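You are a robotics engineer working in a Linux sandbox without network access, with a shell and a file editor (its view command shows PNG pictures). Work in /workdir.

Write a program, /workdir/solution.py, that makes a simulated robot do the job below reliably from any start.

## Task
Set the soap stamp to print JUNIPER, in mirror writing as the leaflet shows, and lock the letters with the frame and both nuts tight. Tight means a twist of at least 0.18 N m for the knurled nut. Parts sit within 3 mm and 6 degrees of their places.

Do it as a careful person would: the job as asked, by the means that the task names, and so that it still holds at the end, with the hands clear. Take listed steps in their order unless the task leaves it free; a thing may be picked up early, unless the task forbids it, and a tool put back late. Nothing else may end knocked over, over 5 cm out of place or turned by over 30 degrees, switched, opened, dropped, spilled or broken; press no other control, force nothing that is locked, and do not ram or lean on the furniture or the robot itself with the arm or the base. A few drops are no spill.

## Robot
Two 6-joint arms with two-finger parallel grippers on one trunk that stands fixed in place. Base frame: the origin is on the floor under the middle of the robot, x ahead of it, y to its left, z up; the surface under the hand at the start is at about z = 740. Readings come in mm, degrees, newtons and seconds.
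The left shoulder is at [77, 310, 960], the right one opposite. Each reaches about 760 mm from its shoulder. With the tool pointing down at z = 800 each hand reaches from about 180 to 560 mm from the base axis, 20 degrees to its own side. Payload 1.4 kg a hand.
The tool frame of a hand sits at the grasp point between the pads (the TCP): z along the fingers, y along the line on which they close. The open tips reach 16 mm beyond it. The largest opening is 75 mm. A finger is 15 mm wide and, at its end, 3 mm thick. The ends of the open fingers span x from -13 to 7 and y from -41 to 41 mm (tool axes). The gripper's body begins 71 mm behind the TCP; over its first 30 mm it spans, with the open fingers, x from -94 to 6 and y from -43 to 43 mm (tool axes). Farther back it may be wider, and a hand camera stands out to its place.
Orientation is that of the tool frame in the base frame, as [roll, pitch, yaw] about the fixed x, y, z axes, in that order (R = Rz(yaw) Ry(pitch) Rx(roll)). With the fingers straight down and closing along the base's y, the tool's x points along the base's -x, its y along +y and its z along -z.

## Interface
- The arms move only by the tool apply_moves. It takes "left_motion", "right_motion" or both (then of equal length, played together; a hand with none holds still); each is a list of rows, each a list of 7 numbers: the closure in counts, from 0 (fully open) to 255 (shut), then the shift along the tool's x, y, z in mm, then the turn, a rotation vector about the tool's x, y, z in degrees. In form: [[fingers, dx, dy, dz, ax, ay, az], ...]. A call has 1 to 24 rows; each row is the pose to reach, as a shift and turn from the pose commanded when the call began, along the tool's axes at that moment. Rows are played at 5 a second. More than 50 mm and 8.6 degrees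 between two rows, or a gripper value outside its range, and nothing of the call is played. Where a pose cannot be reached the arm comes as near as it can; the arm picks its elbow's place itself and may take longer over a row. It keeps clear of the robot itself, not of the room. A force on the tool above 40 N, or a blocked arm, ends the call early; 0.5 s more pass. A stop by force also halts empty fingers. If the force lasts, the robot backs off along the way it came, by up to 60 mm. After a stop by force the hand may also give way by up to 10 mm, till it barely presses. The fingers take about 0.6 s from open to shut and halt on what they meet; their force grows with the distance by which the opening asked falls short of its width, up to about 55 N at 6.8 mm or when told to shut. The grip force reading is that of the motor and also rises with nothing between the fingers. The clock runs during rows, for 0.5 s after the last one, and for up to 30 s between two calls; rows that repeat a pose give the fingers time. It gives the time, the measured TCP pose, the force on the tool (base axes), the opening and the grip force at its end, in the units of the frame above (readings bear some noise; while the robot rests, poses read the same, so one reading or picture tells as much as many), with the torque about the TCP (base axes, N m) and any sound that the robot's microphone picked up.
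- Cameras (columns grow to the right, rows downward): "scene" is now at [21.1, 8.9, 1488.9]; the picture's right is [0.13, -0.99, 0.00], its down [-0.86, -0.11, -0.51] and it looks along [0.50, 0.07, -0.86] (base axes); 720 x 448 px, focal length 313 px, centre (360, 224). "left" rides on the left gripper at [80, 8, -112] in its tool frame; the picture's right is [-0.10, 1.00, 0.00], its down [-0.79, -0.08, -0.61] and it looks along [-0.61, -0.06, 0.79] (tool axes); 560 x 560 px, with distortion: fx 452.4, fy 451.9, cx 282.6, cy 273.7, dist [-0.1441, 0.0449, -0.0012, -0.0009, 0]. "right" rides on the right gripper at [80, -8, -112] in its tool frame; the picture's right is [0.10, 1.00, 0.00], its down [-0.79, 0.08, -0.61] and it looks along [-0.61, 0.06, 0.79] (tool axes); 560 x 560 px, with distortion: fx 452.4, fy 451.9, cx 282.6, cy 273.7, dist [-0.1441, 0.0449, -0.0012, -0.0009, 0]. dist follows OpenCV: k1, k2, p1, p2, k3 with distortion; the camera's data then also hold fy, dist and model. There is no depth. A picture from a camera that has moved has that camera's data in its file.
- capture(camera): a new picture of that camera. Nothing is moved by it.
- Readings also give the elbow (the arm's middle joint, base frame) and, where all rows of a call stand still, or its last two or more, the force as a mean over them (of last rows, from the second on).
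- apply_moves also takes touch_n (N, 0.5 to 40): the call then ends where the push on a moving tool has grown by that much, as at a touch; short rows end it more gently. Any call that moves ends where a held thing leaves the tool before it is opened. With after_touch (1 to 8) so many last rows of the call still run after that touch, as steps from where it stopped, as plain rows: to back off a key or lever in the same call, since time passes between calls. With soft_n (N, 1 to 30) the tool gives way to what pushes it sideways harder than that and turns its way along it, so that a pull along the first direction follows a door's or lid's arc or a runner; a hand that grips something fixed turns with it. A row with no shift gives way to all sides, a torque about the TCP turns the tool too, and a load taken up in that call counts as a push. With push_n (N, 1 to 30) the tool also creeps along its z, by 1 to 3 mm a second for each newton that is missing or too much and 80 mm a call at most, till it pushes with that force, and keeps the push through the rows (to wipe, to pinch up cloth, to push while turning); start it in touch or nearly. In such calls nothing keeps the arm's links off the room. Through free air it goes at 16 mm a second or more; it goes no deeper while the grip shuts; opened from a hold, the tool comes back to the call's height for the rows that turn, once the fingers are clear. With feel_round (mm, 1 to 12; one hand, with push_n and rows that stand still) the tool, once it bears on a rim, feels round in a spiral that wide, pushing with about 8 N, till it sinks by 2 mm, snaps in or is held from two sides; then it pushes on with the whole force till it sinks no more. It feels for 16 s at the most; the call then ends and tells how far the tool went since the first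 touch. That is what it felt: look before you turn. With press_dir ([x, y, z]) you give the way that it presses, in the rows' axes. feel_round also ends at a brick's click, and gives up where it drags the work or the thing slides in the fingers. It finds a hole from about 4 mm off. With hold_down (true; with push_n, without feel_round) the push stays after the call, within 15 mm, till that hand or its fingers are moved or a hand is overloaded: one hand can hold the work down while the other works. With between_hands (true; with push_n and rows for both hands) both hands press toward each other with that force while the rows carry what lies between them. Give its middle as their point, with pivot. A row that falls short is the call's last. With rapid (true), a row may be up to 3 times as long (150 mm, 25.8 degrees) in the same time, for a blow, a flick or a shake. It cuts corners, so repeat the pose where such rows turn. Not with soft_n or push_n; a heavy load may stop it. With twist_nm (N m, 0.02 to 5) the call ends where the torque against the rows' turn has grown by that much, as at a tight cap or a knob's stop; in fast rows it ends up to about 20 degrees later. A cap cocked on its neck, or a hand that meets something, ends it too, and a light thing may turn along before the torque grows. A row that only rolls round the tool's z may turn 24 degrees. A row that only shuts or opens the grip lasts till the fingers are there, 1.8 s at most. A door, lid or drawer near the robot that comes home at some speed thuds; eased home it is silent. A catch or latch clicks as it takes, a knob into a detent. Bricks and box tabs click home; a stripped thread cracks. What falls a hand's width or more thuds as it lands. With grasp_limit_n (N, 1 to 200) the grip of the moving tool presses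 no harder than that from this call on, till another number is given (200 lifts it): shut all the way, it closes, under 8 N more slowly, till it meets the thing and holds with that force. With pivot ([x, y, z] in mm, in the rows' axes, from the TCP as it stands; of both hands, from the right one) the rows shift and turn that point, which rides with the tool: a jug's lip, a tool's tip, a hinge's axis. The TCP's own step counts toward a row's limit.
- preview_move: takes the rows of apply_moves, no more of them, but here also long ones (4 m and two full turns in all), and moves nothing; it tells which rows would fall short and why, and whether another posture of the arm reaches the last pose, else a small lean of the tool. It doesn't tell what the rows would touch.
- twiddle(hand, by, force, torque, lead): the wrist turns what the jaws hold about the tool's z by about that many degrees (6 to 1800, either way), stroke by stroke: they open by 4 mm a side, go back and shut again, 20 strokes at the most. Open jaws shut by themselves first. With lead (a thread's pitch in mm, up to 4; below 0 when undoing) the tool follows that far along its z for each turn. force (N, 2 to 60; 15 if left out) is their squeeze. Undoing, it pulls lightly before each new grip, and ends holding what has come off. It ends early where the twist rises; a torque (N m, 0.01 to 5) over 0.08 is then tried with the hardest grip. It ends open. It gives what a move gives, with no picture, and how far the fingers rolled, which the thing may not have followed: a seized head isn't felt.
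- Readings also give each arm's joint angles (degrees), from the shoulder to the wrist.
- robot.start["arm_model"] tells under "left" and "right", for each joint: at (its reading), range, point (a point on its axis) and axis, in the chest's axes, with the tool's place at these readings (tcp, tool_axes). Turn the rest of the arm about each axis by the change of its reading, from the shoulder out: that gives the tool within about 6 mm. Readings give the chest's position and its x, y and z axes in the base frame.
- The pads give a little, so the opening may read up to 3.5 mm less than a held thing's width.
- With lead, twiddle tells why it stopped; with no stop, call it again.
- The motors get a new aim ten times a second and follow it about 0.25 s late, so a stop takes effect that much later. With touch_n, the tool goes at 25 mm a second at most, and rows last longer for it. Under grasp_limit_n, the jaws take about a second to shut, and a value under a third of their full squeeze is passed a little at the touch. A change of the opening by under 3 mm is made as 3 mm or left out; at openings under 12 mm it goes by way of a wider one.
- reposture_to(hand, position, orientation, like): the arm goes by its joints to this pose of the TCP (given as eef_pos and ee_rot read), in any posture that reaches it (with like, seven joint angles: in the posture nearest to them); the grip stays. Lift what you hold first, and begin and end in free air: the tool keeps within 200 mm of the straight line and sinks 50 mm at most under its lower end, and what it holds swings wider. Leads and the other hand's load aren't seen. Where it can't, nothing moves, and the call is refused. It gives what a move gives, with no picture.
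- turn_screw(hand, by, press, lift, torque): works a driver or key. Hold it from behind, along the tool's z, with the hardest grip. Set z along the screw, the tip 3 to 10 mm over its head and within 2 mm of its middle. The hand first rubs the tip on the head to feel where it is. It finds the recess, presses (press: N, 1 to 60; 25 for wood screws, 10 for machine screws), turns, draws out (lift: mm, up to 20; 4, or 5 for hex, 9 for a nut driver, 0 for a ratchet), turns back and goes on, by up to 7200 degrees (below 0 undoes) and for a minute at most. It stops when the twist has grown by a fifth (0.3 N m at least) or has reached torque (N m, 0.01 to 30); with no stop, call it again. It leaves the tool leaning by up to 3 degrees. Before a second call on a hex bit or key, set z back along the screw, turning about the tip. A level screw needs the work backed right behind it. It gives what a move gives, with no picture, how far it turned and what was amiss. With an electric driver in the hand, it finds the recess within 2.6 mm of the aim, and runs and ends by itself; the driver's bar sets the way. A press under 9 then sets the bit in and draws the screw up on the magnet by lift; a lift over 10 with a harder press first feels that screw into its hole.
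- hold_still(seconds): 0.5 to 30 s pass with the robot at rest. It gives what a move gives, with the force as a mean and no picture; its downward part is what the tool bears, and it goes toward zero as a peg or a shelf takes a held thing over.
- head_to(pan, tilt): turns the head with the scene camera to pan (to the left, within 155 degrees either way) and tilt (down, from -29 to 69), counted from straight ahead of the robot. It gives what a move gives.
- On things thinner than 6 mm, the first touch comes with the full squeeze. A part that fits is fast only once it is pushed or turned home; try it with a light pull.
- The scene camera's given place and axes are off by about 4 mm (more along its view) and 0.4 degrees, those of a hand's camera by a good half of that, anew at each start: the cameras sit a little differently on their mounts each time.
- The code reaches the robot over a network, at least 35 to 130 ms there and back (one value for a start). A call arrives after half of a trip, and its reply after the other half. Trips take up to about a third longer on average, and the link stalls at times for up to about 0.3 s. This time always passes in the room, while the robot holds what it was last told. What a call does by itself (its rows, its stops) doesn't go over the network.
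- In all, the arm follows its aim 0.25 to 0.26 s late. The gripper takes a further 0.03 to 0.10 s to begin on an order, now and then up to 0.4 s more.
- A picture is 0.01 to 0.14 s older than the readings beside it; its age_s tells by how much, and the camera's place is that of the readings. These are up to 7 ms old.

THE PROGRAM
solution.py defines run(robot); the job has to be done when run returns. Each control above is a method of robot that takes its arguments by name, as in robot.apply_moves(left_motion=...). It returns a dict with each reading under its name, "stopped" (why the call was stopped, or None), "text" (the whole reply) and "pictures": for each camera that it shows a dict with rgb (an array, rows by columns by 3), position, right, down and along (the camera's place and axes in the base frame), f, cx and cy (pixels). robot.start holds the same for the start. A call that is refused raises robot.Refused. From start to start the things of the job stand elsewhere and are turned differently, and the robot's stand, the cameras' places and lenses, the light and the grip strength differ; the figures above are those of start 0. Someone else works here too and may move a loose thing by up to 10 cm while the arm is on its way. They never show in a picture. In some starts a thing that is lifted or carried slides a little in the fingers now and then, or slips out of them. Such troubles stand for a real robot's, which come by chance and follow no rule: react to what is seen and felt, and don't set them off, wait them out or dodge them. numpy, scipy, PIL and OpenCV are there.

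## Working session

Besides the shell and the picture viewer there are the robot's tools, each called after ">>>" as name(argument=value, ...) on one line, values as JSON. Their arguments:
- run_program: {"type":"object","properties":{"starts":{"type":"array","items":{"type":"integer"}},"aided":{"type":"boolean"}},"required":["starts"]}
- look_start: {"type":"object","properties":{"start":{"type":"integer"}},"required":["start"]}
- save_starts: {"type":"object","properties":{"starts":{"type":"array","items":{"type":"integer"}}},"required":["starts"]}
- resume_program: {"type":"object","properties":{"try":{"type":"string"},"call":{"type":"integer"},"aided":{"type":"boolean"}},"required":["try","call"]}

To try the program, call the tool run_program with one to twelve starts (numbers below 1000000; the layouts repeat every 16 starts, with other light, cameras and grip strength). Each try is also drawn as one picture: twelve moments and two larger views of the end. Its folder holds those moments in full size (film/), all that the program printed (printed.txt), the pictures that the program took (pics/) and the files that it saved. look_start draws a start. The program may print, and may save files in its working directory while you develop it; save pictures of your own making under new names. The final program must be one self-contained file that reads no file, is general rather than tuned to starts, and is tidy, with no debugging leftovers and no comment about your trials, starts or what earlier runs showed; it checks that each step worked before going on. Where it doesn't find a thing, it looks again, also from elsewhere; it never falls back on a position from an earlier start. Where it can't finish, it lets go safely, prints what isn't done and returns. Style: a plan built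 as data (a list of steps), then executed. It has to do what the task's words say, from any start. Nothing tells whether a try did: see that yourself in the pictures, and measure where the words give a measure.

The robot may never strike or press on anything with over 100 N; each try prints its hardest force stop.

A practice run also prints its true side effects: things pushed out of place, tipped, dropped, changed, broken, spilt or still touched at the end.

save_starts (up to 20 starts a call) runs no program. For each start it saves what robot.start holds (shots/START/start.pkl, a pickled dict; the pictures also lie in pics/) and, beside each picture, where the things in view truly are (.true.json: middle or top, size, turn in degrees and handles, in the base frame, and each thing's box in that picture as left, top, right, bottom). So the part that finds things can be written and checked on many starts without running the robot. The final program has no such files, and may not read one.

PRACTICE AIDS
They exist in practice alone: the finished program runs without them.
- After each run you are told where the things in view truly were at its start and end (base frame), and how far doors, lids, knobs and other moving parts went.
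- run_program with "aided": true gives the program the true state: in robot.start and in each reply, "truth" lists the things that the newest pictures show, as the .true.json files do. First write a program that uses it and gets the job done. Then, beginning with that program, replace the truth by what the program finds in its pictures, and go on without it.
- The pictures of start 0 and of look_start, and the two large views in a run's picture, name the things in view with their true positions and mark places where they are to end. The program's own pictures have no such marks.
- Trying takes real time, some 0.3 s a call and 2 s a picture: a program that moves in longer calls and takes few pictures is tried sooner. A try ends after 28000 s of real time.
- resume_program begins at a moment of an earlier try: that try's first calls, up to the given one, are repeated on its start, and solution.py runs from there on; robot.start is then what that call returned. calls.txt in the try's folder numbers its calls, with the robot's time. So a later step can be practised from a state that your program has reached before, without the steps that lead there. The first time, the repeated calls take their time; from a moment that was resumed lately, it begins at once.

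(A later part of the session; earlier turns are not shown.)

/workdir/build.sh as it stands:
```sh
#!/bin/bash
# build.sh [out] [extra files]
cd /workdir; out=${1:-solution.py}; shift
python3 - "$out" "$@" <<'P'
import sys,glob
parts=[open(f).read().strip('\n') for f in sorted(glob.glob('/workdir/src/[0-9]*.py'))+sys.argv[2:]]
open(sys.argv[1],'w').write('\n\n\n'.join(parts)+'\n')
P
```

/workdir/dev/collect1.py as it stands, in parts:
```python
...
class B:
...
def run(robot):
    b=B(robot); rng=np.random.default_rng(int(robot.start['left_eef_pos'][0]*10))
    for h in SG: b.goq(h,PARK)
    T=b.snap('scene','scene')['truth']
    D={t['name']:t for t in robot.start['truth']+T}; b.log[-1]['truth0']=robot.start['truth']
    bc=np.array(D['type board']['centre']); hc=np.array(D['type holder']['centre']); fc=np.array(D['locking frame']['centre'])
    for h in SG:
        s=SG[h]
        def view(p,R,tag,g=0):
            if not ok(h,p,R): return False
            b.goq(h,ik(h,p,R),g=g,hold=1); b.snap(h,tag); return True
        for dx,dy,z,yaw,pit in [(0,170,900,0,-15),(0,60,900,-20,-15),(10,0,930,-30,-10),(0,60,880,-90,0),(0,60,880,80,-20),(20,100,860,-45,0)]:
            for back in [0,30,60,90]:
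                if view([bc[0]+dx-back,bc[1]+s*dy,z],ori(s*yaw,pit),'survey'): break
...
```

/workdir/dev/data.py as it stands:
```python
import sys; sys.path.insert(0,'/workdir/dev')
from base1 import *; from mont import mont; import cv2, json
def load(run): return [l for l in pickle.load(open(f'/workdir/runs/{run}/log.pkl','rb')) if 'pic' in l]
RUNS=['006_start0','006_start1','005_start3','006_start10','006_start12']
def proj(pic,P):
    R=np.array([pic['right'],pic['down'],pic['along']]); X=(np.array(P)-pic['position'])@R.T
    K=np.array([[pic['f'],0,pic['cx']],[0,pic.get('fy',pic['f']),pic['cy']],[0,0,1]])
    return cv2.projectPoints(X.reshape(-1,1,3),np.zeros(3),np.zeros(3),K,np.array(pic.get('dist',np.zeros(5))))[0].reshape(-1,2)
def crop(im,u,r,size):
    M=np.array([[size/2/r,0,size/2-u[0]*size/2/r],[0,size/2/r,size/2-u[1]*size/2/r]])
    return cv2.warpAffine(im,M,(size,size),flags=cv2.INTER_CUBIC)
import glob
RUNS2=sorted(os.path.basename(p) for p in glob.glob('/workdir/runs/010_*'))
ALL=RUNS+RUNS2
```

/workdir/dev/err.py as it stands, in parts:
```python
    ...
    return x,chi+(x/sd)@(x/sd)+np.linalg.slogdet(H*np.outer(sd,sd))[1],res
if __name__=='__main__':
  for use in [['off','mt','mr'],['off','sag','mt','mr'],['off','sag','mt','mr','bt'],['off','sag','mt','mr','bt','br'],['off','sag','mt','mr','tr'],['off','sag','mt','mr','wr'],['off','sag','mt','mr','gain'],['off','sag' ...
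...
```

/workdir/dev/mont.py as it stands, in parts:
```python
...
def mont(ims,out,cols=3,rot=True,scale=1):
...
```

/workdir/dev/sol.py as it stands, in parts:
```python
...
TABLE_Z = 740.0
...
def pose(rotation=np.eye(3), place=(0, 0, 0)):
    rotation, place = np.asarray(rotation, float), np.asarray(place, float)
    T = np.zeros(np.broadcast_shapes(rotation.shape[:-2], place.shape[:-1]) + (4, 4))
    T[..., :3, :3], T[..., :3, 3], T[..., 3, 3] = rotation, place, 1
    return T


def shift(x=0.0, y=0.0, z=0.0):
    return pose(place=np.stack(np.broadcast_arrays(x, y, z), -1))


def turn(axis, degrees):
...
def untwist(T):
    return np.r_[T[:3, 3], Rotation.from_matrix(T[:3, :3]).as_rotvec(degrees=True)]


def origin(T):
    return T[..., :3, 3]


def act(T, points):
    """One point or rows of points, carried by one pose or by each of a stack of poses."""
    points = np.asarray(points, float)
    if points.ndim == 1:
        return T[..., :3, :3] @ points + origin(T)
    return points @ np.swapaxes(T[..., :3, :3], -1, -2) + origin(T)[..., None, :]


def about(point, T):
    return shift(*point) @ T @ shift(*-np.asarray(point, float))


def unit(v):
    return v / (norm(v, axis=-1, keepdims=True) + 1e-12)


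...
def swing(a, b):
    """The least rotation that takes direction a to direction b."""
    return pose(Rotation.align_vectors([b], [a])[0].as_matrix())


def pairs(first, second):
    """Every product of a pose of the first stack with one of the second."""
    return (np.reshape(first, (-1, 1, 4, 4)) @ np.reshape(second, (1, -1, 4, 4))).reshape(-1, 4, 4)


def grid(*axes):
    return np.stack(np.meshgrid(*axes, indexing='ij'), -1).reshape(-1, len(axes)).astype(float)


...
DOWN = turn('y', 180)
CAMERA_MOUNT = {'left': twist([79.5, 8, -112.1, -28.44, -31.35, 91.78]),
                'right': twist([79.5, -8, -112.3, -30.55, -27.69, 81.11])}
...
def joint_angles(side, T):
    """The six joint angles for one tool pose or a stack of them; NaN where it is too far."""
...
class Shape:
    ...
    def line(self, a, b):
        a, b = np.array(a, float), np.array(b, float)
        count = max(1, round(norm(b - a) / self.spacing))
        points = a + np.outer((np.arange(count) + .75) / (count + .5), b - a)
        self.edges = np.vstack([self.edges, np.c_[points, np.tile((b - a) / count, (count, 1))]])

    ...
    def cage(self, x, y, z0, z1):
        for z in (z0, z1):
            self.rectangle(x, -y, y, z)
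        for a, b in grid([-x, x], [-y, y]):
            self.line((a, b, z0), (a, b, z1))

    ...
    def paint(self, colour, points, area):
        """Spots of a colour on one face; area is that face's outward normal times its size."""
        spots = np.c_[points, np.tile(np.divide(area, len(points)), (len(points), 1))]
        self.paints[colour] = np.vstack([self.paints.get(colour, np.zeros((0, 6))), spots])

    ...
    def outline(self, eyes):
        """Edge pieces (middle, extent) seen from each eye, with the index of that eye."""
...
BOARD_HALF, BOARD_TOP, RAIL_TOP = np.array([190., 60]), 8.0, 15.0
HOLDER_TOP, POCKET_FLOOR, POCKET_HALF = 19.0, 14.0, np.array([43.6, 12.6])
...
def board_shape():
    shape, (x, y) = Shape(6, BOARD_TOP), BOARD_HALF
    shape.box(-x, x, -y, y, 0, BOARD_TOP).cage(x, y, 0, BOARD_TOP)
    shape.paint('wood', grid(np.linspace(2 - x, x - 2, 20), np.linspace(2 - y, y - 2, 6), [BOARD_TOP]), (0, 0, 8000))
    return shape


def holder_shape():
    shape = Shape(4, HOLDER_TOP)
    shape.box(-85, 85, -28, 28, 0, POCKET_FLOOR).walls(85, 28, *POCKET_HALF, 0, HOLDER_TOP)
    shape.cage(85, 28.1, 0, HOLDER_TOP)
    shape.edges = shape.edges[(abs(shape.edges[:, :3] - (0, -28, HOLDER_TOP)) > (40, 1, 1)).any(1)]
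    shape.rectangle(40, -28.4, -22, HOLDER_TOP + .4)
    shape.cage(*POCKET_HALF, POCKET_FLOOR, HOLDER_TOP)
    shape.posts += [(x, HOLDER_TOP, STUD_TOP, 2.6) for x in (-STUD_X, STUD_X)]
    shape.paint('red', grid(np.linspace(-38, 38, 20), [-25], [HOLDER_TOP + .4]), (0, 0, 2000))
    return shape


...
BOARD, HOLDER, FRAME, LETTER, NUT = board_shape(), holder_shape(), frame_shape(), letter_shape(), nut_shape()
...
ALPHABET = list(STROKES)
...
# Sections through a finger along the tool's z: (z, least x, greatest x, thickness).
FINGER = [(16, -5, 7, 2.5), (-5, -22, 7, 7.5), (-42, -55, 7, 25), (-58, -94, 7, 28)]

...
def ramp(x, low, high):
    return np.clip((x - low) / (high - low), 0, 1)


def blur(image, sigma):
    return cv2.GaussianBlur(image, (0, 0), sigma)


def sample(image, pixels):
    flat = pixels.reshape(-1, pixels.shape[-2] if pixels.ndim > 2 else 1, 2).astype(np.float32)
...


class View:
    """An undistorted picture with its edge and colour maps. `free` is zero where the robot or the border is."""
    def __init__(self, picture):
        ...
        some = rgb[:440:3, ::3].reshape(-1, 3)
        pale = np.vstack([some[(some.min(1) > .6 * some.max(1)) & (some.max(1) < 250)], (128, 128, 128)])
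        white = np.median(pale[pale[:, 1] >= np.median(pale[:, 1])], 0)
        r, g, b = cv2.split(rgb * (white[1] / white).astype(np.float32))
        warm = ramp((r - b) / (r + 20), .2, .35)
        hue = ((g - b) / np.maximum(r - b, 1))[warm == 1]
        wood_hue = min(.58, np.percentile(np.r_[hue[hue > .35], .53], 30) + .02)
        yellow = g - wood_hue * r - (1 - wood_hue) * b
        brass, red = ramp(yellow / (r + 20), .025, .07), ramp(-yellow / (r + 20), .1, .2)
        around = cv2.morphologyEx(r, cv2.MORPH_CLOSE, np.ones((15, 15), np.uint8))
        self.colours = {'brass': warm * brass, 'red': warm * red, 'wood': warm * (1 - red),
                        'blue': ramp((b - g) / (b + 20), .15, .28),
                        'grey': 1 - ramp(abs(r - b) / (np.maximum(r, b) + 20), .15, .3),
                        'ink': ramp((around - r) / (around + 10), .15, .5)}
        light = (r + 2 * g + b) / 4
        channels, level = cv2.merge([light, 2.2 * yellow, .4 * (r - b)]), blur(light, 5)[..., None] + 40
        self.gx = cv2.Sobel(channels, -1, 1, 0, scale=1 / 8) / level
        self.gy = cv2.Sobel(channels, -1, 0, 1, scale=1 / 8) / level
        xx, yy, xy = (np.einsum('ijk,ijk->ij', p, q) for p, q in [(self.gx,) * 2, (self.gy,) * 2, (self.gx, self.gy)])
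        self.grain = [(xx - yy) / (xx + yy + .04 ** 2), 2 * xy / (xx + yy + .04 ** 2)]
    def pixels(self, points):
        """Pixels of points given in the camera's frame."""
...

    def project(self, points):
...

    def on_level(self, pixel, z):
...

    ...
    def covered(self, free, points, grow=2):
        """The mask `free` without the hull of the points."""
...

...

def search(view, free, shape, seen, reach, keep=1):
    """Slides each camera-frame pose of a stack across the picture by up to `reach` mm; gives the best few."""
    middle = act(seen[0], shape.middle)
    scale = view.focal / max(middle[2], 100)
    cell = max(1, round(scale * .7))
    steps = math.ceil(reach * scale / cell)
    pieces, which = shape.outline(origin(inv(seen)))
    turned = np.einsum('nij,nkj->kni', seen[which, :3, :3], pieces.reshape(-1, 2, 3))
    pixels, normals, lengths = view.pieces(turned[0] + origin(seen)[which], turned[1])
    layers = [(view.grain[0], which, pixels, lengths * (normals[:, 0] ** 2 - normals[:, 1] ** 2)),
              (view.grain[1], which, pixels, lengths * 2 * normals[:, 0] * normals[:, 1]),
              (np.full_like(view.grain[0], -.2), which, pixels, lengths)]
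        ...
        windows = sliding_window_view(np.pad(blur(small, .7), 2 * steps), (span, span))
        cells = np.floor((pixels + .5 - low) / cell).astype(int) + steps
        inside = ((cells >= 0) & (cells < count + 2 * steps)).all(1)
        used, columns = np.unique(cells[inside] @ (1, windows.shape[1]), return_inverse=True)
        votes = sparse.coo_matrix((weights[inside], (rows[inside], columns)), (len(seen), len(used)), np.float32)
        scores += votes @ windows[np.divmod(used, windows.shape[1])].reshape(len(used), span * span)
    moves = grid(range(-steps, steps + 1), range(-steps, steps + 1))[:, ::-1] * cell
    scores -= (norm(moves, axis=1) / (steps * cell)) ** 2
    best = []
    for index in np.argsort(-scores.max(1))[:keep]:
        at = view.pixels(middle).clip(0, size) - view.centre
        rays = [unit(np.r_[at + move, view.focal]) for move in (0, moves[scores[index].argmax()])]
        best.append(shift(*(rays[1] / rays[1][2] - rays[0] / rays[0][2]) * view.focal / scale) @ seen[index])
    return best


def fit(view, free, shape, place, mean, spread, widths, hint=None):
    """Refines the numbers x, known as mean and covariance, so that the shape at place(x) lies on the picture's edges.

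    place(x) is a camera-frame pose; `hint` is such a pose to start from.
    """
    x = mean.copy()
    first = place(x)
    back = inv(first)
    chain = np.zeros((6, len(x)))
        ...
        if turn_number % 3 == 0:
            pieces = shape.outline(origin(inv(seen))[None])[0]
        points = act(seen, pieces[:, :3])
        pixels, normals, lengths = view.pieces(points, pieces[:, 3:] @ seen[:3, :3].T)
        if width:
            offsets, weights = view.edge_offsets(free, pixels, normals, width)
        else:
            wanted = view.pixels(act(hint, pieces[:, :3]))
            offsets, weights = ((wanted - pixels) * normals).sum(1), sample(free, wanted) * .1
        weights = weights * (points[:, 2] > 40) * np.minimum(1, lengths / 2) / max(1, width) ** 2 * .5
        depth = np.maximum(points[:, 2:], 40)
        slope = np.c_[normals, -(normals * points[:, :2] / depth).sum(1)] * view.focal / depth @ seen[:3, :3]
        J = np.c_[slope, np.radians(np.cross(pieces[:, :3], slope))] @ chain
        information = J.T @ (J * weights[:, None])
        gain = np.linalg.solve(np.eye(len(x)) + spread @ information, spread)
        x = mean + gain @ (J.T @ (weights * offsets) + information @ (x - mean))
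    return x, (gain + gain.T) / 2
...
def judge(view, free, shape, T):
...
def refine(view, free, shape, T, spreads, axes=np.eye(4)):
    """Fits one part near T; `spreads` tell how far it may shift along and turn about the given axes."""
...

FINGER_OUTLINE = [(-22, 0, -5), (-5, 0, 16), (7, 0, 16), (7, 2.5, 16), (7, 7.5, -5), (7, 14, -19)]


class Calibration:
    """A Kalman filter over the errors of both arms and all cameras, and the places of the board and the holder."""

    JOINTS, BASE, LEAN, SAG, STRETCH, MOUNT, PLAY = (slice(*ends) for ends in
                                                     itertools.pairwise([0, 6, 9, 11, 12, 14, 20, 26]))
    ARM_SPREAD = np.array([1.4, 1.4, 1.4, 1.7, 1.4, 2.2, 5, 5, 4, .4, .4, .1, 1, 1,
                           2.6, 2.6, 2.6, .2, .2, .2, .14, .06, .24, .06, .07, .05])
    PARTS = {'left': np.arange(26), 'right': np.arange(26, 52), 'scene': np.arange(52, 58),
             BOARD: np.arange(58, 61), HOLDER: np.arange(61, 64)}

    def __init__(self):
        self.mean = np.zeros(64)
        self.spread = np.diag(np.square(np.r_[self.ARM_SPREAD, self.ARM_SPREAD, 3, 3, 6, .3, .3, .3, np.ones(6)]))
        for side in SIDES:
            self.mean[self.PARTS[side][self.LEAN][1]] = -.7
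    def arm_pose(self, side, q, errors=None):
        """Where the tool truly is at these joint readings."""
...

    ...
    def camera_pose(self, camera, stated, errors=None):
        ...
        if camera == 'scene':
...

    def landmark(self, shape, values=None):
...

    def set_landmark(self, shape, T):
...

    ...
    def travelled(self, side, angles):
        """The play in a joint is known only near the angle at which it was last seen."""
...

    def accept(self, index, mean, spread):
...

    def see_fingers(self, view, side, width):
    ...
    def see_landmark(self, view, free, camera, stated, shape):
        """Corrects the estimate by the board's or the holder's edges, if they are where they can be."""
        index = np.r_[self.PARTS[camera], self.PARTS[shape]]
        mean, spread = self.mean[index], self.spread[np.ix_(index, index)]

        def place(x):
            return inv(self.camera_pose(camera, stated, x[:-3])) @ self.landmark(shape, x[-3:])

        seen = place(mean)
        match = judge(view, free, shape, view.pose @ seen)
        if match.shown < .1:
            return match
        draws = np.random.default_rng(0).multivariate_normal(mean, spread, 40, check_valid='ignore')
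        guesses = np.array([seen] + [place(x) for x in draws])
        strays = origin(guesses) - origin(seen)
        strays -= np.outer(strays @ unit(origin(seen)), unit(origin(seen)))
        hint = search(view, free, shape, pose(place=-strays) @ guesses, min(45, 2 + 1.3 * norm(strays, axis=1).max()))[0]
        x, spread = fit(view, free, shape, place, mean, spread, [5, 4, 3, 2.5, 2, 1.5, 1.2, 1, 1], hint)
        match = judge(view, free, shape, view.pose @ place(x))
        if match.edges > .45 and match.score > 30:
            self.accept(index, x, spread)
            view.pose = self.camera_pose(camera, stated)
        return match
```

```bash
cd /workdir/src
python3 - <<'E'
s=open('40_world.py').read()
s=s.replace("FINGER_OUTLINE = [(-22, 0, -5), (-5, 0, 16), (7, 0, 16), (7, 2.5, 16), (7, 7.5, -5), (7, 14, -19)]\n\n\n","")
s=s.replace("2.6, 2.6, 2.6, .2","1.5, 1.5, 3, .2")
open('40_calibration.py','w').write(s)
s=open('20_shapes.py').read()
s=s.replace("FINGER = [(16, -5, 7, 2.5), (-5, -22, 7, 7.5), (-42, -55, 7, 25), (-58, -94, 7, 28)]","""FINGER = [(16, -5.5, 6, 3), (-11, -29, 6, 7.7), (-42, -56, 6, 24), (-58, -94, 6, 28)]
FINGER_OUTLINE = [(-24, .45, -4.6), (-5.4, .2, 15.7), (6, .2, 15.7), (6, 3, 15.7), (6, 7.7, -11), (6, 10.8, -18.7)]""")
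open('20_shapes.py','w').write(s)
E
rm 40_world.py
cat > 50_world.py <<'E'
# ------------------------------------------------------------------------------------------------------- world

def sphere(step):
    """Rotations that turn each of many directions of a part upward."""
    return np.array([turn('y', tilt) @ turn('z', spin) for tilt in np.arange(0, 181, step)
                     for spin in np.linspace(0, 180, max(1, round(180 / step * math.sin(math.radians(tilt)))), False)])


RESTS = {LETTER: np.array([np.eye(4), turn('y', 90), turn('y', -90), turn('x', 101), turn('x', -101), DOWN]),
         NUT: turn('y', [0, 90, 180]), FRAME: np.eye(4)[None]}
ATTITUDES = {LETTER: pairs(turn('z', np.arange(0, 360, 12)), np.r_[sphere(22.5), RESTS[LETTER][3:4]]),
             NUT: inv(np.r_[sphere(15), sphere(15) @ turn('z', 180)]),
             FRAME: turn('z', np.arange(0, 180, 2))}


@dataclass(eq=False)
class Thing:
    """A letter block, a nut or the frame, as last seen."""
    shape: Shape
    pose: np.ndarray
    score: float = 0
    evidence: np.ndarray = field(default_factory=lambda: np.zeros((len(ALPHABET), 2)))
    mounted: np.ndarray = None

    @property
    def centre(self):
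        return act(self.pose, self.shape.middle)

    def moved_to(self, T):
        """Takes the new pose, of its look-alikes the one that is nearest to the old."""
        twins = T @ turn('z', np.arange(0, 360, 2 if self.shape is NUT else 180))
        self.pose = twins[np.argmax((twins[:, :3, :3] * self.pose[:3, :3]).sum((1, 2)))]


def convincing(shape, match):
    colours = match.colours
    if shape is LETTER:
        return match.edges > .42 and colours['brass'] > .6
    if shape is NUT:
        return match.edges > .45 and colours['grey'] > .6 and match.score > 25 * match.shown
    return match.edges > .45 and colours['blue'] > .6


class World:
    """What is known of the table, and the means to find things in a picture."""

    def __init__(self):
        self.calibration = Calibration()
        self.things = []

    @property
    def board(self):
        return self.calibration.landmark(BOARD)

    @property
    def holder(self):
        return self.calibration.landmark(HOLDER)

    def all(self, shape):
        return [thing for thing in self.things if thing.shape is shape]

    def in_work_area(self, points):
        local = act(inv(self.board), points)
        return (abs(local[..., 0]) < 330) & (local[..., 1] > -112) & (local[..., 1] < 162)

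    def levels_under(self, point):
        """The heights of the surfaces on which a thing about here can rest."""
        def over(T, half, margin):
            return (abs(act(inv(T), point)[:2]) < np.add(half, margin)).all()

        levels = [0.] * (not over(self.board, BOARD_HALF, 0)) + [BOARD_TOP] * int(over(self.board, BOARD_HALF, 6))
        return TABLE_Z + np.array(levels + [POCKET_FLOOR, HOLDER_TOP] * int(over(self.holder, (85, 28), 4)))

    def unhidden(self, view, things):
        free = view.free
        for thing in things:
            free = view.covered(free, act(thing.pose, thing.shape.corners()))
        return free

    def find_large(self, view, shape, colour, level):
        """The board, the holder or the frame, by a patch of its colour."""
        patch = view.colours[colour] * view.free - view.colours['brass'] > .4
        count, labels, stats, centres = cv2.connectedComponentsWithStats(patch.astype(np.uint8), connectivity=4)
        spot = shape.paints[colour][:, :3].mean(0)
        least = {BOARD: 15000, HOLDER: 150, FRAME: 1000}[shape]
        matches = []
        for label in range(1, count):
            place = view.on_level(centres[label], level + spot[2])
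            area = stats[label, cv2.CC_STAT_AREA] * (norm(place - origin(view.pose)) / view.focal) ** 2
            if least < area < 20 * least and norm(place[:2]) < 900 and (shape is BOARD or self.in_work_area(place)):
                guesses = shift(*place) @ turn('z', np.arange(-180, 180 if shape is HOLDER else 0, 3)) @ shift(*-spot)
                for seen in search(view, view.free, shape, inv(view.pose) @ guesses, 35, 2):
                    T = self.lowered(view, shape, view.pose @ seen, level)
                    matches.append(refine(view, view.free, shape, T, [10, 10, 1, .1, .1, 5]))
        return max((m for m in matches if m.edges > .3 and m.colours[colour] > .5), key=lambda m: m.score, default=None)

    @staticmethod
    def lowered(view, shape, T, level):
        """The pose T, slid along the line of sight till the part's underside is at that level."""
        centre = act(T, shape.middle)
        height = centre[2] - act(T, shape.corners())[:, 2].min()
        return shift(*view.on_level(view.project(centre), level + height) - centre) @ T

    def settled(self, view, free, shape, match):
        """The match with the part lying flat on a surface, unless the picture shows that it leans."""
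        T = match.pose
        if shape is NUT:
            T = T @ turn('z', math.degrees(math.atan2(-T[2, 1], -T[2, 0])))
        ups = RESTS[shape][:, 2, :3] @ T[:3, :3].T
        up, centre = ups[ups[:, 2].argmax()], act(T, shape.middle)
        if up[2] < math.cos(math.radians(14)):
            return match
        flat = [refine(view, free, shape, self.lowered(view, shape, about(centre, swing(up, (0, 0, 1))) @ T, level),
                       [5, 5, .5, .4, .4, 8]) for level in self.levels_under(centre)]
        best = max(flat, key=lambda m: m.score - abs(act(m.pose, shape.middle)[2] - centre[2]))
        best.score += 12
        return max(best, match, key=lambda m: m.score)

    def sight(self, view, free, shape, centre, reach, attitudes=None):
        """The likeliest pose of a small part that is seen about where `centre` is."""
        guesses = shift(*centre) @ (ATTITUDES[shape] if attitudes is None else attitudes) @ shift(*-shape.middle)
        matches = []
        for seen in search(view, free, shape, inv(view.pose) @ guesses, reach, 30):
            T = view.pose @ seen
            if len(matches) < 5 and not any(alike(shape, T, m.pose, 4, 15) for m in matches):
                T = self.lowered(view, shape, T, self.levels_under(act(T, shape.middle)).mean())
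                matches.append(refine(view, free, shape, T, [5, 5, 4, 8, 8, 10]))
        matches.sort(key=lambda m: -m.score)
        return max((self.settled(view, free, shape, m) for m in matches[:2]), key=lambda m: m.score)

    def interest(self, view, shape):
        """A map of the picture that is high where such a part may be."""
        if shape is LETTER:
            return view.colours['brass']
        off_board = view.covered(np.ones_like(view.free), act(self.board, BOARD.corners()[1::2]), 1)
        grey = view.colours['grey']
        edges = np.hypot(*view.grain) - np.hypot(*(blur(image, 10) for image in view.grain))
        return grey * np.maximum(1 - off_board, 2 * np.maximum(edges, 0))

    def detect(self, view, shape, known):
        """All parts of that shape in the picture, other than the known things."""
        found = []
        free = view.covered(self.unhidden(view, known), act(self.holder, HOLDER.corners()) * (shape is NUT))
        corners = act(self.board, grid([-330, 330], [-112, 162], [0, 12]))
        left = self.interest(view, shape) * (1 - view.covered(np.ones_like(free), corners))
        for _ in range(12 if shape is LETTER else 5):
            scale = view.focal / (view.pose[2, 3] - TABLE_Z)
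            heat = blur(left * cv2.erode(free, np.ones((5, 5), np.uint8)), 6 * scale)
            pixel = np.array(cv2.minMaxLoc(heat)[3], float)
            if heat.max() < (.3 if shape is LETTER else .25):
                break
            centre = view.on_level(pixel, TABLE_Z + 16)
            match = self.sight(view, free, shape, centre, 9 if shape is LETTER else 14)
            centre = act(match.pose, shape.middle)
            if convincing(shape, match) and self.in_work_area(centre):
                found.append(match)
                free = view.covered(free, act(match.pose, shape.corners()))
            left = cv2.circle(left, tuple(pixel.astype(int)), round(11 * scale), 0, -1)
        return found


def alike(shape, A, B, mm, degrees):
    """Whether two poses of a part look the same to within these bounds."""
    agree = (A[:3, :3] * B[:3, :3]).sum(0)
    return (norm(act(A, shape.middle) - act(B, shape.middle)) < mm
            and min(agree[2], 1 if shape is NUT else abs(agree[0])) > math.cos(math.radians(degrees)))


def finger_points(width, side):
    return [[(x, side * (width / 2 + y), z) for z, x0, x1, thickness in sections for x in (x0, x1) for y in (0, thickness)]
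            for sections in itertools.pairwise(FINGER)]


def hide_gripper(view, tool, width):
    for points in finger_points(width, 1) + finger_points(width, -1):
        view.free = view.covered(view.free, act(tool, points), 3)
    view.free = view.covered(view.free, act(tool, grid([-94, 6], [-width / 2 - 34, width / 2 + 34], [-57, -80])), 3)
    view.free[round(view.project(act(tool, (6, 0, -70)))[1]):] = 0
E
cd ..; ./build.sh dev/sol.py; cat > dev/t_vis.py <<'E'
import os; os.environ['OPENBLAS_NUM_THREADS']='1'
from data import load,ALL,mont,crop,E
import sol; from sol import *
import pickle,time,sys
cv2.setNumThreads(1)
np.set_printoptions(suppress=True,precision=2,linewidth=170)
def draw(v,items,u=None,r=40,size=200):
    if u is None: im=v.rgb[...,::-1].copy(); f=lambda p:p
    else: im=crop(v.rgb[...,::-1],u,r,size); f=lambda p:(p-u)*size/2/r+size/2
    for sh,T in items:
        P=sh.outline(origin(inv(T)@v.pose)[None])[0]
        for a,b in zip(f(v.project(act(T,P[:,:3]-P[:,3:]*.25))),f(v.project(act(T,P[:,:3]+P[:,3:]*.25)))):
            cv2.line(im,tuple((a*16).clip(-1e5,1e5).astype(int)),tuple((b*16).clip(-1e5,1e5).astype(int)),(0,255,0),1,cv2.LINE_AA,4)
    return im
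def stated(h,v): return joint_angles(h,v.pose@inv(CAMERA_MOUNT[h]))
def replay(r):
    L=load(r); w=World(); c=w.calibration; v=View(L[0]['pic']); out=[]
    m=w.find_large(v,BOARD,'wood',TABLE_Z); c.set_landmark(BOARD,m.pose); out.append(m)
    m=w.find_large(v,HOLDER,'red',TABLE_Z); c.set_landmark(HOLDER,m.pose); out.append(m)
    T=v.pose
    out+=[c.see_landmark(v,v.free,'scene',T,s) for s in(BOARD,HOLDER)]
    m=w.find_large(v,FRAME,'blue',TABLE_Z+RAIL_TOP); out.append(m); w.things=[Thing(FRAME,m.pose)]
    yield w,L[0],v,out
    last={}
    for l in L[1:]:
        if l['tag'] in('park','shut'): continue
        h=l['cam']; v=View(l['pic']); q=stated(h,v); wd=l['rep'][h+'_width']; c.travelled(h,q-last.get(h,0)); last[h]=q; v.q=q
        if wd>70 and l['tag']=='survey': c.see_fingers(v,h,75)
        v.pose=c.camera_pose(h,q); hide_gripper(v,c.arm_pose(h,q),wd); v.before=v.pose
        out=[c.see_landmark(v,w.unhidden(v,w.things),h,q,s) for s in(BOARD,HOLDER)]
        yield w,l,v,out
if __name__=='__main__':
  for r in ALL[int(sys.argv[1])::2]:
    t=time.time(); S=[];D=[]
    for w,l,v,out in replay(r):
        if l['cam']=='scene':
            tr={t['name']:t for t in l['truth0']+l['truth']}
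            s0=f"{r} "+' '.join(f"{m.edges:.2f}{(origin(m.pose)-tr[n]['centre'])[:2].round()}" for m,n in zip(out,['type board','type holder']*2+['locking frame']))
        else:
            S+=[f"{l['tag'][:8]}:{'BH'[i]}{m.edges:.2f}/{m.shown:.2f}" for i,m in enumerate(out) if m.shown>.1 and m.edges<.5]
            if l['tag']!='survey': D.append(untwist(CAMERA_MOUNT[l['cam']]@inv(v.before)@v.pose@inv(CAMERA_MOUNT[l['cam']])))
    print(s0,'\n  ',(origin(w.holder)-origin(w.board)-tr['type holder']['centre']+np.array(tr['type board']['centre']))[:2],np.sqrt(np.mean(np.square(D),0)),np.abs(D).max(),S,round(time.time()-t))
E
cd dev; (python3 t_vis.py 0 > ../tmp/a.txt 2>&1 & python3 t_vis.py 1 >../tmp/b.txt 2>&1; wait); cat ../tmp/a.txt ../tmp/b.txt
```

```text
006_start0 0.78[ 2. -4.] 0.70[ 4. -2.] 0.78[ 2. -4.] 0.70[ 2. -2.] 0.85[ 4. -3.] 
   [ 1.3 -0.1] [1.4  1.29 1.27 0.2  0.2  0.18] 5.263034207996512 ['survey:H0.32/0.17', 'survey:B0.24/0.67', 'survey:B0.47/0.55', 'survey:B0.34/0.37', 'holder:B0.39/0.22', 'frame:B0.43/0.37', 'letter j:H0.41/0.14', 'letter n:H0.48/0.11', 'letter p:B0.33/0.47', 'knurled :B0.49/0.30', 'knurled :H0.49/0.51', 'knurled :B0.29/0.22', 'knurled :H0.27/0.39', 'letter a:H0.06/0.20', 'letter u:H0.46/0.36'] 9
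Traceback (most recent call last):
  File "/workdir/dev/t_vis.py", line 37, in <module>
    tr={t['name']:t for t in l['truth0']+l['truth']}
                             ~^^^^^^^^^^
KeyError: 'truth0'
006_start1 0.83[3. 8.] 0.62[6. 7.] 0.85[5. 8.] 0.63[7. 7.] 0.80[4. 7.] 
   [ 0.15 -0.67] [1.38 1.24 0.87 0.32 0.19 0.16] 4.012599696736672 ['survey:H0.38/0.69', 'letter p:H0.28/0.13', 'letter r:H0.32/0.11', 'survey:H0.37/0.42'] 8
006_start10 0.85[ 3. -2.] 0.84[ 6. -1.] 0.85[ 2. -2.] 0.84[ 2. -1.] 0.79[ 3. -1.] 
   [1.21 1.01] [0.85 0.79 0.54 0.12 0.14 0.14] 2.469175758731069 ['survey:H0.49/0.27', 'holder:B0.35/0.22', 'holder:B0.18/0.22', 'letter u:H0.44/0.14', 'letter r:B0.49/0.29', 'knurled :H0.47/0.16'] 7
Traceback (most recent call last):
  File "/workdir/dev/t_vis.py", line 35, in <module>
    for w,l,v,out in replay(r):
                     ~~~~~~^^^
  File "/workdir/dev/t_vis.py", line 19, in replay
    m=w.find_large(v,HOLDER,'red',TABLE_Z); c.set_landmark(HOLDER,m.pose); out.append(m)
                                                                  ^^^^^^
AttributeError: 'NoneType' object has no attribute 'pose'
```

```bash
cd /workdir/dev; sed -i "s/l\['truth0'\]+l\['truth'\]/[t for k in load(r)[:4] for t in k['truth']+k.get('truth0',[])]/" t_vis.py; python3 -c "
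from t_vis import *
ims=[]
for w,l,v,out in replay('006_start0'):
    if l['cam']!='scene' and any(m.shown>.3 and m.edges<.48 for m in out):
        im=draw(v,[(BOARD,w.board),(HOLDER,w.holder)]); im[v.free==0]//=2; ims.append(im[:450]); print([(round(m.edges,2),round(m.score)) for m in out])
print(ALL[5])
ims=ims[:5]+[load(ALL[5])[0]['pic']['rgb'][::-1,660:60:-1,::-1]]
mont(ims,'../tmp/m.png',3)
"
```

```text
[(np.float64(0.24), 513), (np.float64(0.57), 363)]
[(np.float64(0.47), 592), (np.float64(0.62), 545)]
[(np.float64(0.34), 428), (np.float64(0.58), 499)]
[(np.float64(0.43), 379), (np.float64(0.57), 336)]
[(np.float64(0.33), 245), (np.float64(0.23), -2)]
[(np.float64(0.56), 290), (np.float64(0.27), -13)]
[(np.float64(0.66), 269), (np.float64(0.46), 88)]
010_start11
```

View /workdir/tmp/m.png

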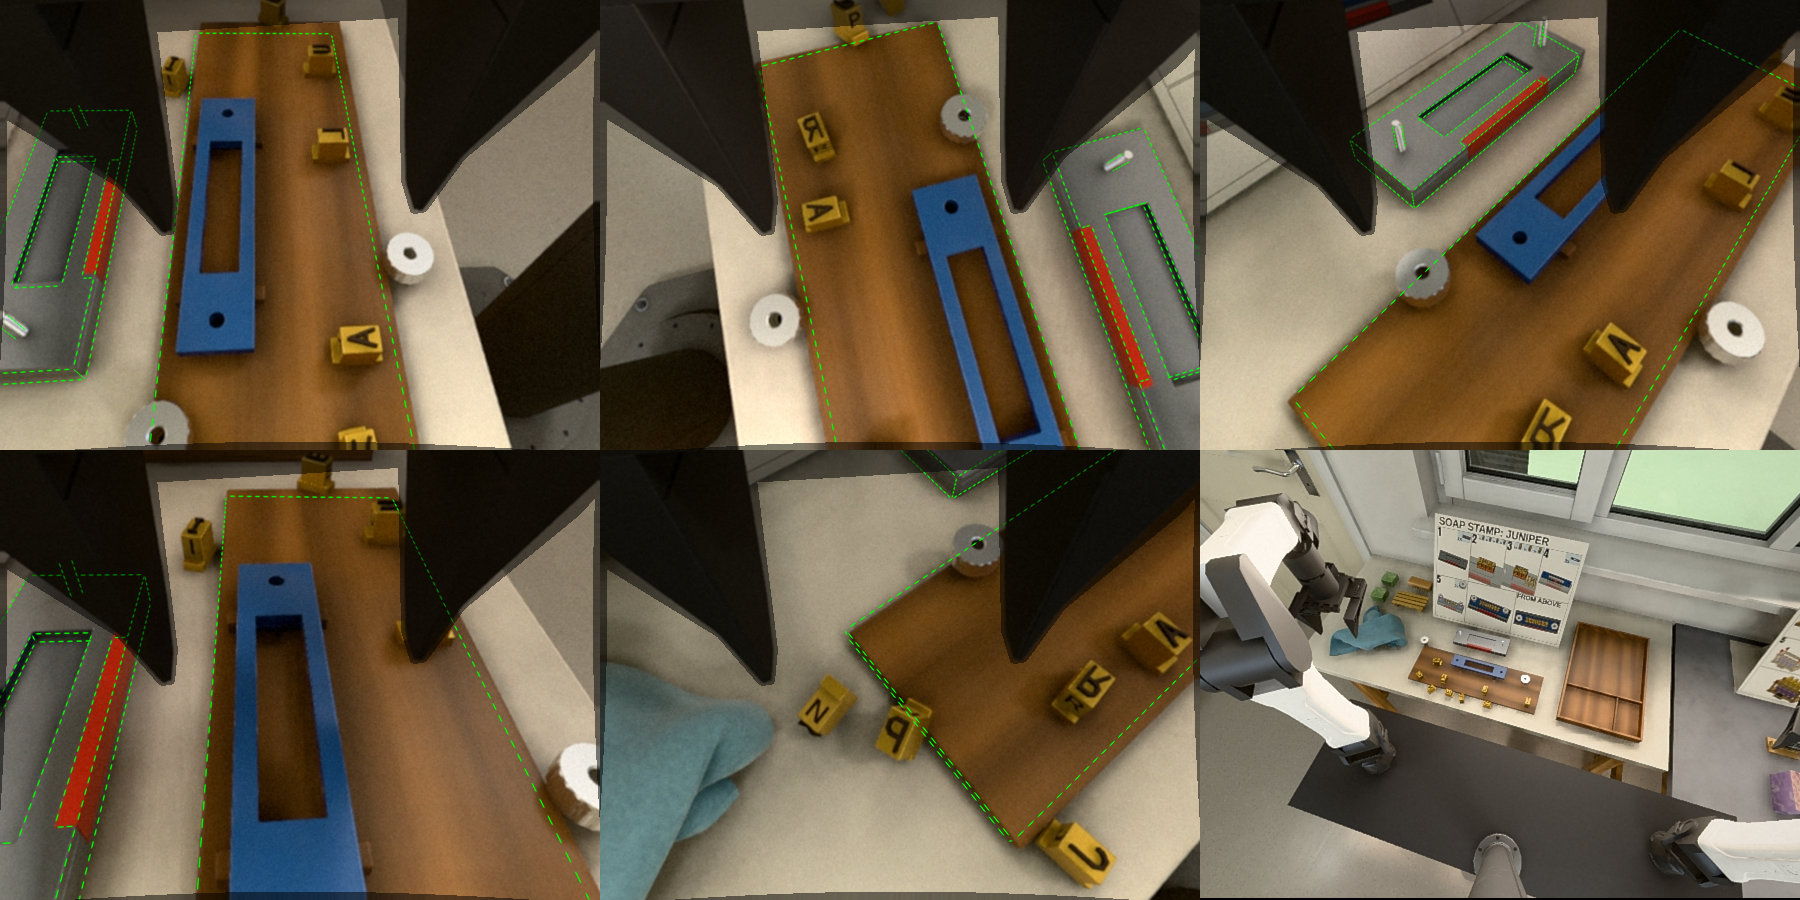

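```bash
cd /workdir/dev; python3 -c "
from t_vis import *
ims=[]
for r in ALL[:16]:
    L=load(r); v=View(L[0]['pic']); t=[t for t in L[0]['truth'] if t['name']=='type holder'][0]
    u=v.project(np.array(t['centre'])-[30,0,0])
    ims+=[crop(v.rgb[...,::-1],u,45,200),crop((cv2.merge([v.colours[k] for k in('blue','brass','red')])*255).astype(np.uint8),u,45,200)]
mont(ims,'../tmp/m.png',8,False)
"
```

```text
(no output)
```

View /workdir/tmp/m.png

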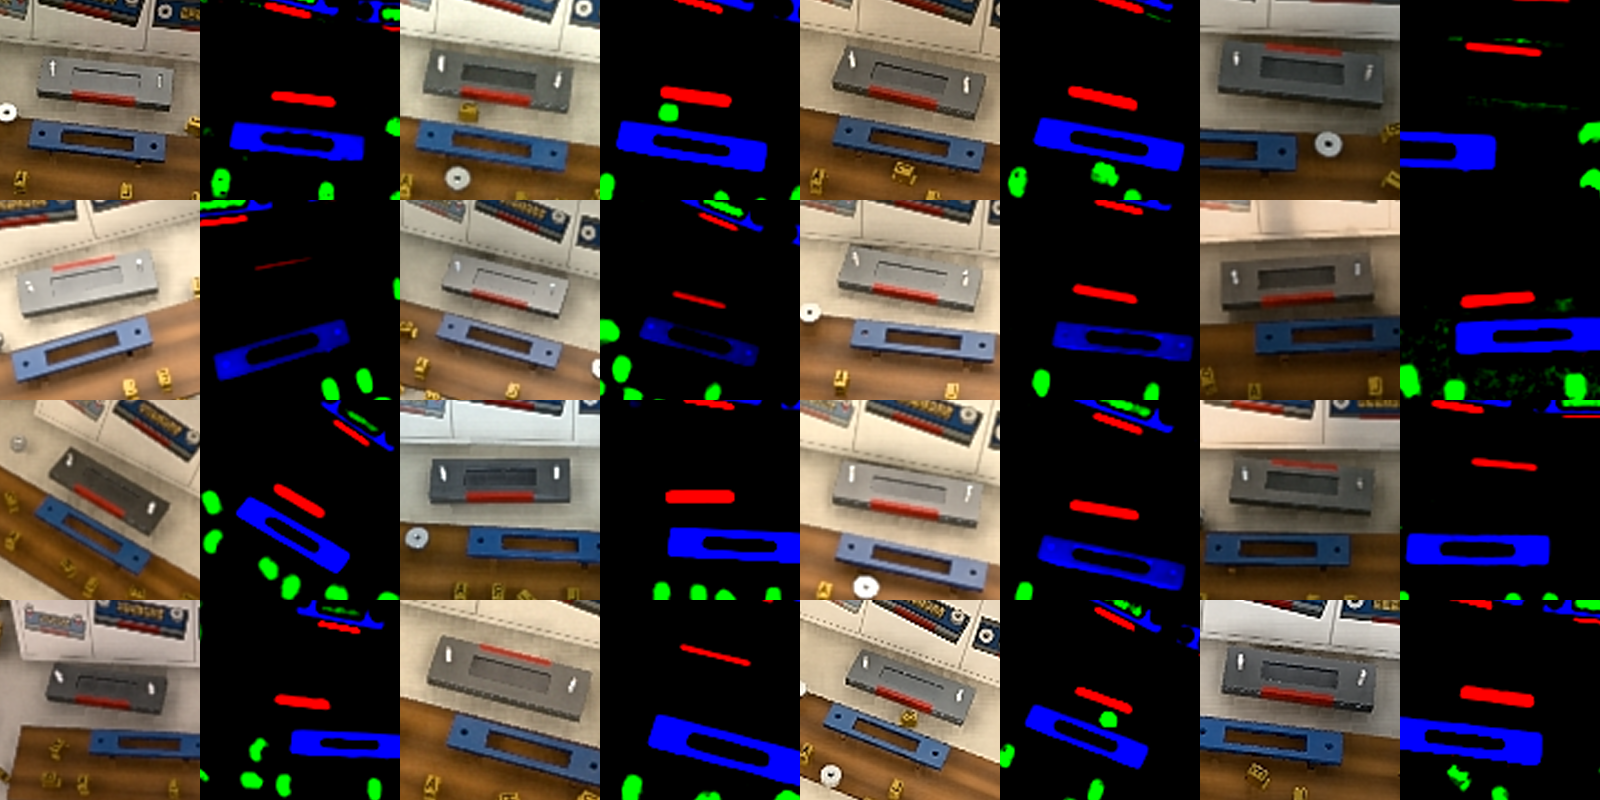

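```bash
cd /workdir; cat > dev/ed.py <<'E'
import glob
def rep(a,b,n=1):
    hits=[(f,open(f).read().count(a)) for f in glob.glob('/workdir/src/*.py')]; hits=[h for h in hits if h[1]]
    if sum(h[1] for h in hits)!=n: print('!!! MISMATCH',hits,a[:70]); return
    for f,_ in hits: s=open(f).read(); open(f,'w').write(s.replace(a,b))
def between(a,z,b):
    """replace from the start of a up to (not including) z"""
    hits=[f for f in glob.glob('/workdir/src/*.py') if a in open(f).read()]
    if len(hits)!=1 or open(hits[0]).read().count(a)!=1: print('!!! MISMATCH',hits,a[:70]); return
    s=open(hits[0]).read(); i=s.index(a); j=s.index(z,i+len(a)) if z else len(s); open(hits[0],'w').write(s[:i]+b+s[j:])
E
cd dev; python3 - <<'E'
from ed import *
rep("ramp(-yellow / (r + 20), .1, .2)","ramp(np.minimum(-yellow, r - b) / (r + 20), .04, .08)")
rep("'red': warm * red, 'wood': warm * (1 - red),","'red': red, 'wood': warm, 'bare': 1 - warm,")
rep("ramp((b - g) / (b + 20), .15, .28)","ramp((b - np.maximum(r, g)) / (b + 20), .07, .15)")
rep("""(0, 0, 8000))
""","""(0, 0, 4000))
    shape.paint('bare', np.r_[grid(np.linspace(-x, x, 24), [-y - 5, y + 5], [4]),
                              grid([-x - 5, x + 5], np.linspace(-y, y, 8), [4])], (0, 0, 4000))
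""")
rep("""    shape.cage(*POCKET_HALF""","""    shape.line((-40, -28.4, 11), (40, -28.4, 11))
    shape.cage(*POCKET_HALF""")
between("        draws = np.random.default_rng(0)",None,'''        wide = 2 * spread + np.diag(np.r_[np.zeros(len(mean) - 3), 1, 1, .1])
        draws = np.random.default_rng(0).multivariate_normal(mean, wide, 60, check_valid='ignore')
        guesses = np.array([seen] + [place(x) for x in draws])
        anchor = shape.edges[sample(free, view.pixels(act(seen, shape.edges[:, :3]))) > 0, :3].mean(0)
        ray, strays = unit(act(seen, anchor)), act(guesses, anchor) - act(seen, anchor)
        strays -= np.outer(strays @ ray, ray)
        reach = min(45, 2 + norm(strays, axis=1).max())
        results = []
        for hint in search(view, free, shape, pose(place=-strays) @ guesses, reach, 1 + int(reach / 8), anchor):
            x, _ = fit(view, free, shape, place, mean, wide, [4, 4, 3, 3, 2, 2, 1.5], hint)
            x, known = fit(view, free, shape, place, mean, spread, [2, 1.5, 1.2, 1], place(x))
            results.append((judge(view, free, shape, view.pose @ place(x)), x, known))
        match, x, known = max(results, key=lambda result: result[0].score)
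        if match.edges > (.6 if shape is BOARD else .45) and match.score > 40:
            self.accept(index, x, known)
            view.pose = self.camera_pose(camera, stated)
        return match
''')
rep("def search(view, free, shape, seen, reach, keep=1):","def search(view, free, shape, seen, reach, keep=1, anchor=None):")
rep("    middle = act(seen[0], shape.middle)\n    scale","    middle = act(seen[0], shape.middle if anchor is None else anchor)\n    scale")
between("    best = []\n    for index in np.argsort","def fit(",'''    return [shift(*moves[scores[index].argmax()] / scale) @ seen[index] for index in np.argsort(-scores.max(1))[:keep]]


''')
rep("sample(free, wanted) * .1","sample(free, wanted) * .3")
E
cat > both.sh <<'E'
#!/bin/bash
cd /workdir; ./build.sh dev/sol.py; cd dev; f=$1; shift
python3 $f 0 "$@" > ../tmp/a.txt 2>&1 & python3 $f 1 "$@" >../tmp/b.txt 2>&1; wait; cat ../tmp/a.txt ../tmp/b.txt
E
chmod +x both.sh; sed -i 's/if m.shown>.1 and m.edges<.5\]/if m.shown>.2 and m.edges<(.6,.45)[i]]/' t_vis.py; ./both.sh t_vis.py
```

```text
006_start0 0.78[ 2. -4.] 0.68[ 4. -2.] 0.78[ 2. -4.] 0.68[ 2. -2.] 0.85[ 3. -3.] 
   [0.59 0.02] [0.87 0.89 0.58 0.11 0.11 0.17] 2.7101497075408787 ['letter j:B0.60/0.49', 'letter p:B0.55/0.47'] 11
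005_start3 0.84[ 3. -3.] 0.70[ 5. -2.] 0.85[ 5. -2.] 0.70[ 4. -1.] 0.82[ 5. -1.] 
   [0.03 0.51] [1.57 1.21 1.08 0.4  0.11 0.38] 6.171436614470821 ['frame:B0.11/0.30', 'frame:H0.12/0.45'] 15
006_start12 0.85[0. 9.] 0.67[ 2. 10.] 0.85[-0.  9.] 0.66[-0. 10.] 0.84[2. 9.] 
   [ 0.77 -0.51] [1.04 1.04 0.53 0.13 0.13 0.14] 2.7891762095055466 ['holder:B0.52/0.22', 'knurled :B0.58/0.32'] 12
010_start13 0.79[ 9. -7.] 0.64[11. -6.] 0.79[ 9. -7.] 0.65[10. -7.] 0.80[11. -6.] 
   [ 0.54 -0.5 ] [1.8  3.21 1.75 0.37 0.31 0.2 ] 11.437115686955252 [] 11
010_start15 0.90[-4.  3.] 0.56[-4.  2.] 0.91[-3.  3.] 0.56[-2.  2.] 0.81[-2.  3.] 
   [-0.15 -0.74] [1.43 1.26 0.89 0.24 0.18 0.18] 5.013687676516416 ['holder:B0.56/0.27', 'frame:B0.59/0.29', 'knurled :H0.36/0.35', 'letter a:B0.59/0.48', 'letter a:H0.43/0.23'] 9
010_start25 0.69[-9. -6.] 0.62[-11.  -6.] 0.74[-5. -6.] 0.63[-5. -6.] 0.70[-5. -6.] 
   [0.63 0.1 ] [0.85 1.52 0.65 0.17 0.14 0.17] 3.429021167006823 [] 9
010_start4 0.77[-3. -6.] 0.60[-2. -4.] 0.81[ 1. -4.] 0.60[ 2. -2.] 0.81[ 0. -4.] 
   [-0.26 -0.61] [1.69 1.76 1.3  0.48 0.21 0.21] 3.9948347543763134 ['letter j:B0.53/0.44', 'letter n:B0.59/0.48', 'letter n:B0.46/0.39', 'letter p:B0.54/0.38', 'letter e:B0.14/0.22', 'knurled :B0.55/0.38'] 12
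010_start6 0.84[ 2. -2.] 0.67[ 3. -3.] 0.84[ 1. -3.] 0.67[ 1. -3.] 0.85[ 3. -2.] 
   [-1.14 -0.92] [1.34 1.77 1.23 0.5  0.24 0.2 ] 4.511849263086791 ['frame:H0.44/0.55', 'letter j:B0.52/0.63', 'letter j:B0.51/0.36', 'letter u:B0.58/0.41', 'letter u:B0.58/0.41', 'letter i:B0.53/0.44', 'letter p:B0.45/0.35', 'knurled :B0.58/0.23'] 13
010_start8 0.91[-1.  3.] 0.64[1. 2.] 0.91[-0.  3.] 0.64[1. 2.] 0.85[1. 3.] 
   [ 0.87 -0.71] [0.95 0.81 0.54 0.11 0.11 0.15] 2.136508129953455 ['holder:B0.58/0.22'] 12
006_start1 0.83[3. 8.] 0.62[5. 7.] 0.85[5. 8.] 0.62[6. 7.] 0.80[4. 7.] 
   [-0.17 -1.3 ] [1.07 1.59 1.01 0.25 0.13 0.18] 3.9090222521600175 ['holder:H0.32/0.67', 'survey:H0.42/0.50'] 13
006_start10 0.85[ 3. -2.] 0.84[ 6. -1.] 0.85[ 2. -2.] 0.84[ 2. -1.] 0.79[ 3. -1.] 
   [1.19 1.29] [0.92 0.91 0.58 0.11 0.13 0.12] 2.320863112467208 ['survey:H0.22/0.35', 'frame:B0.30/0.37', 'holder:B0.56/0.22', 'letter r:B0.51/0.24', 'knurled :B0.57/0.41', 'knurled :B0.55/0.34'] 13
010_start11 0.83[-1.  3.] 0.67[1. 5.] 0.84[0. 4.] 0.67[1. 6.] 0.85[2. 4.] 
   [0.71 0.33] [0.85 0.82 0.76 0.12 0.08 0.2 ] 3.291471158692275 ['holder:B0.44/0.21'] 11
010_start14 0.71[-0.  4.] 0.70[2. 4.] 0.71[1. 4.] 0.71[1. 4.] 0.82[1. 4.] 
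   [ 0.41 -0.24] [1.39 1.24 0.65 0.14 0.12 0.17] 3.979114440285784 ['holder:B0.44/0.28', 'letter p:B0.59/0.29', 'knurled :H0.38/0.35', 'letter u:B0.53/0.30', 'letter n:B0.51/0.40'] 10
010_start2 0.89[2. 2.] 0.67[5. 2.] 0.89[3. 2.] 0.68[4. 3.] 0.82[3. 2.] 
   [0.43 0.71] [1.78 1.23 0.93 0.39 0.25 0.22] 5.766009991554782 ['holder:B0.54/0.22'] 13
010_start28 0.80[-6. -4.] 0.76[-5. -2.] 0.84[-4. -3.] 0.78[-4. -1.] 0.83[-3. -1.] 
   [0.99 0.37] [1.11 0.84 0.56 0.09 0.11 0.15] 3.2811632854218544 ['letter p:B0.24/0.41', 'survey:B0.58/0.59', 'knurled :B0.52/0.32'] 8
010_start5 0.88[ 3. -2.] 0.79[ 4. -1.] 0.88[ 4. -2.] 0.79[ 3. -1.] 0.81[ 5. -1.] 
   [-0.24  0.36] [1.18 1.77 1.67 0.28 0.18 0.16] 6.569339189410627 ['letter n:B0.20/0.54'] 11
010_start7 0.84[3. 4.] 0.71[5. 3.] 0.84[2. 4.] 0.71[2. 3.] 0.84[3. 3.] 
   [0.01 0.64] [1.57 1.23 1.65 0.25 0.24 0.21] 5.073220818797367 ['holder:B0.51/0.21'] 11
```

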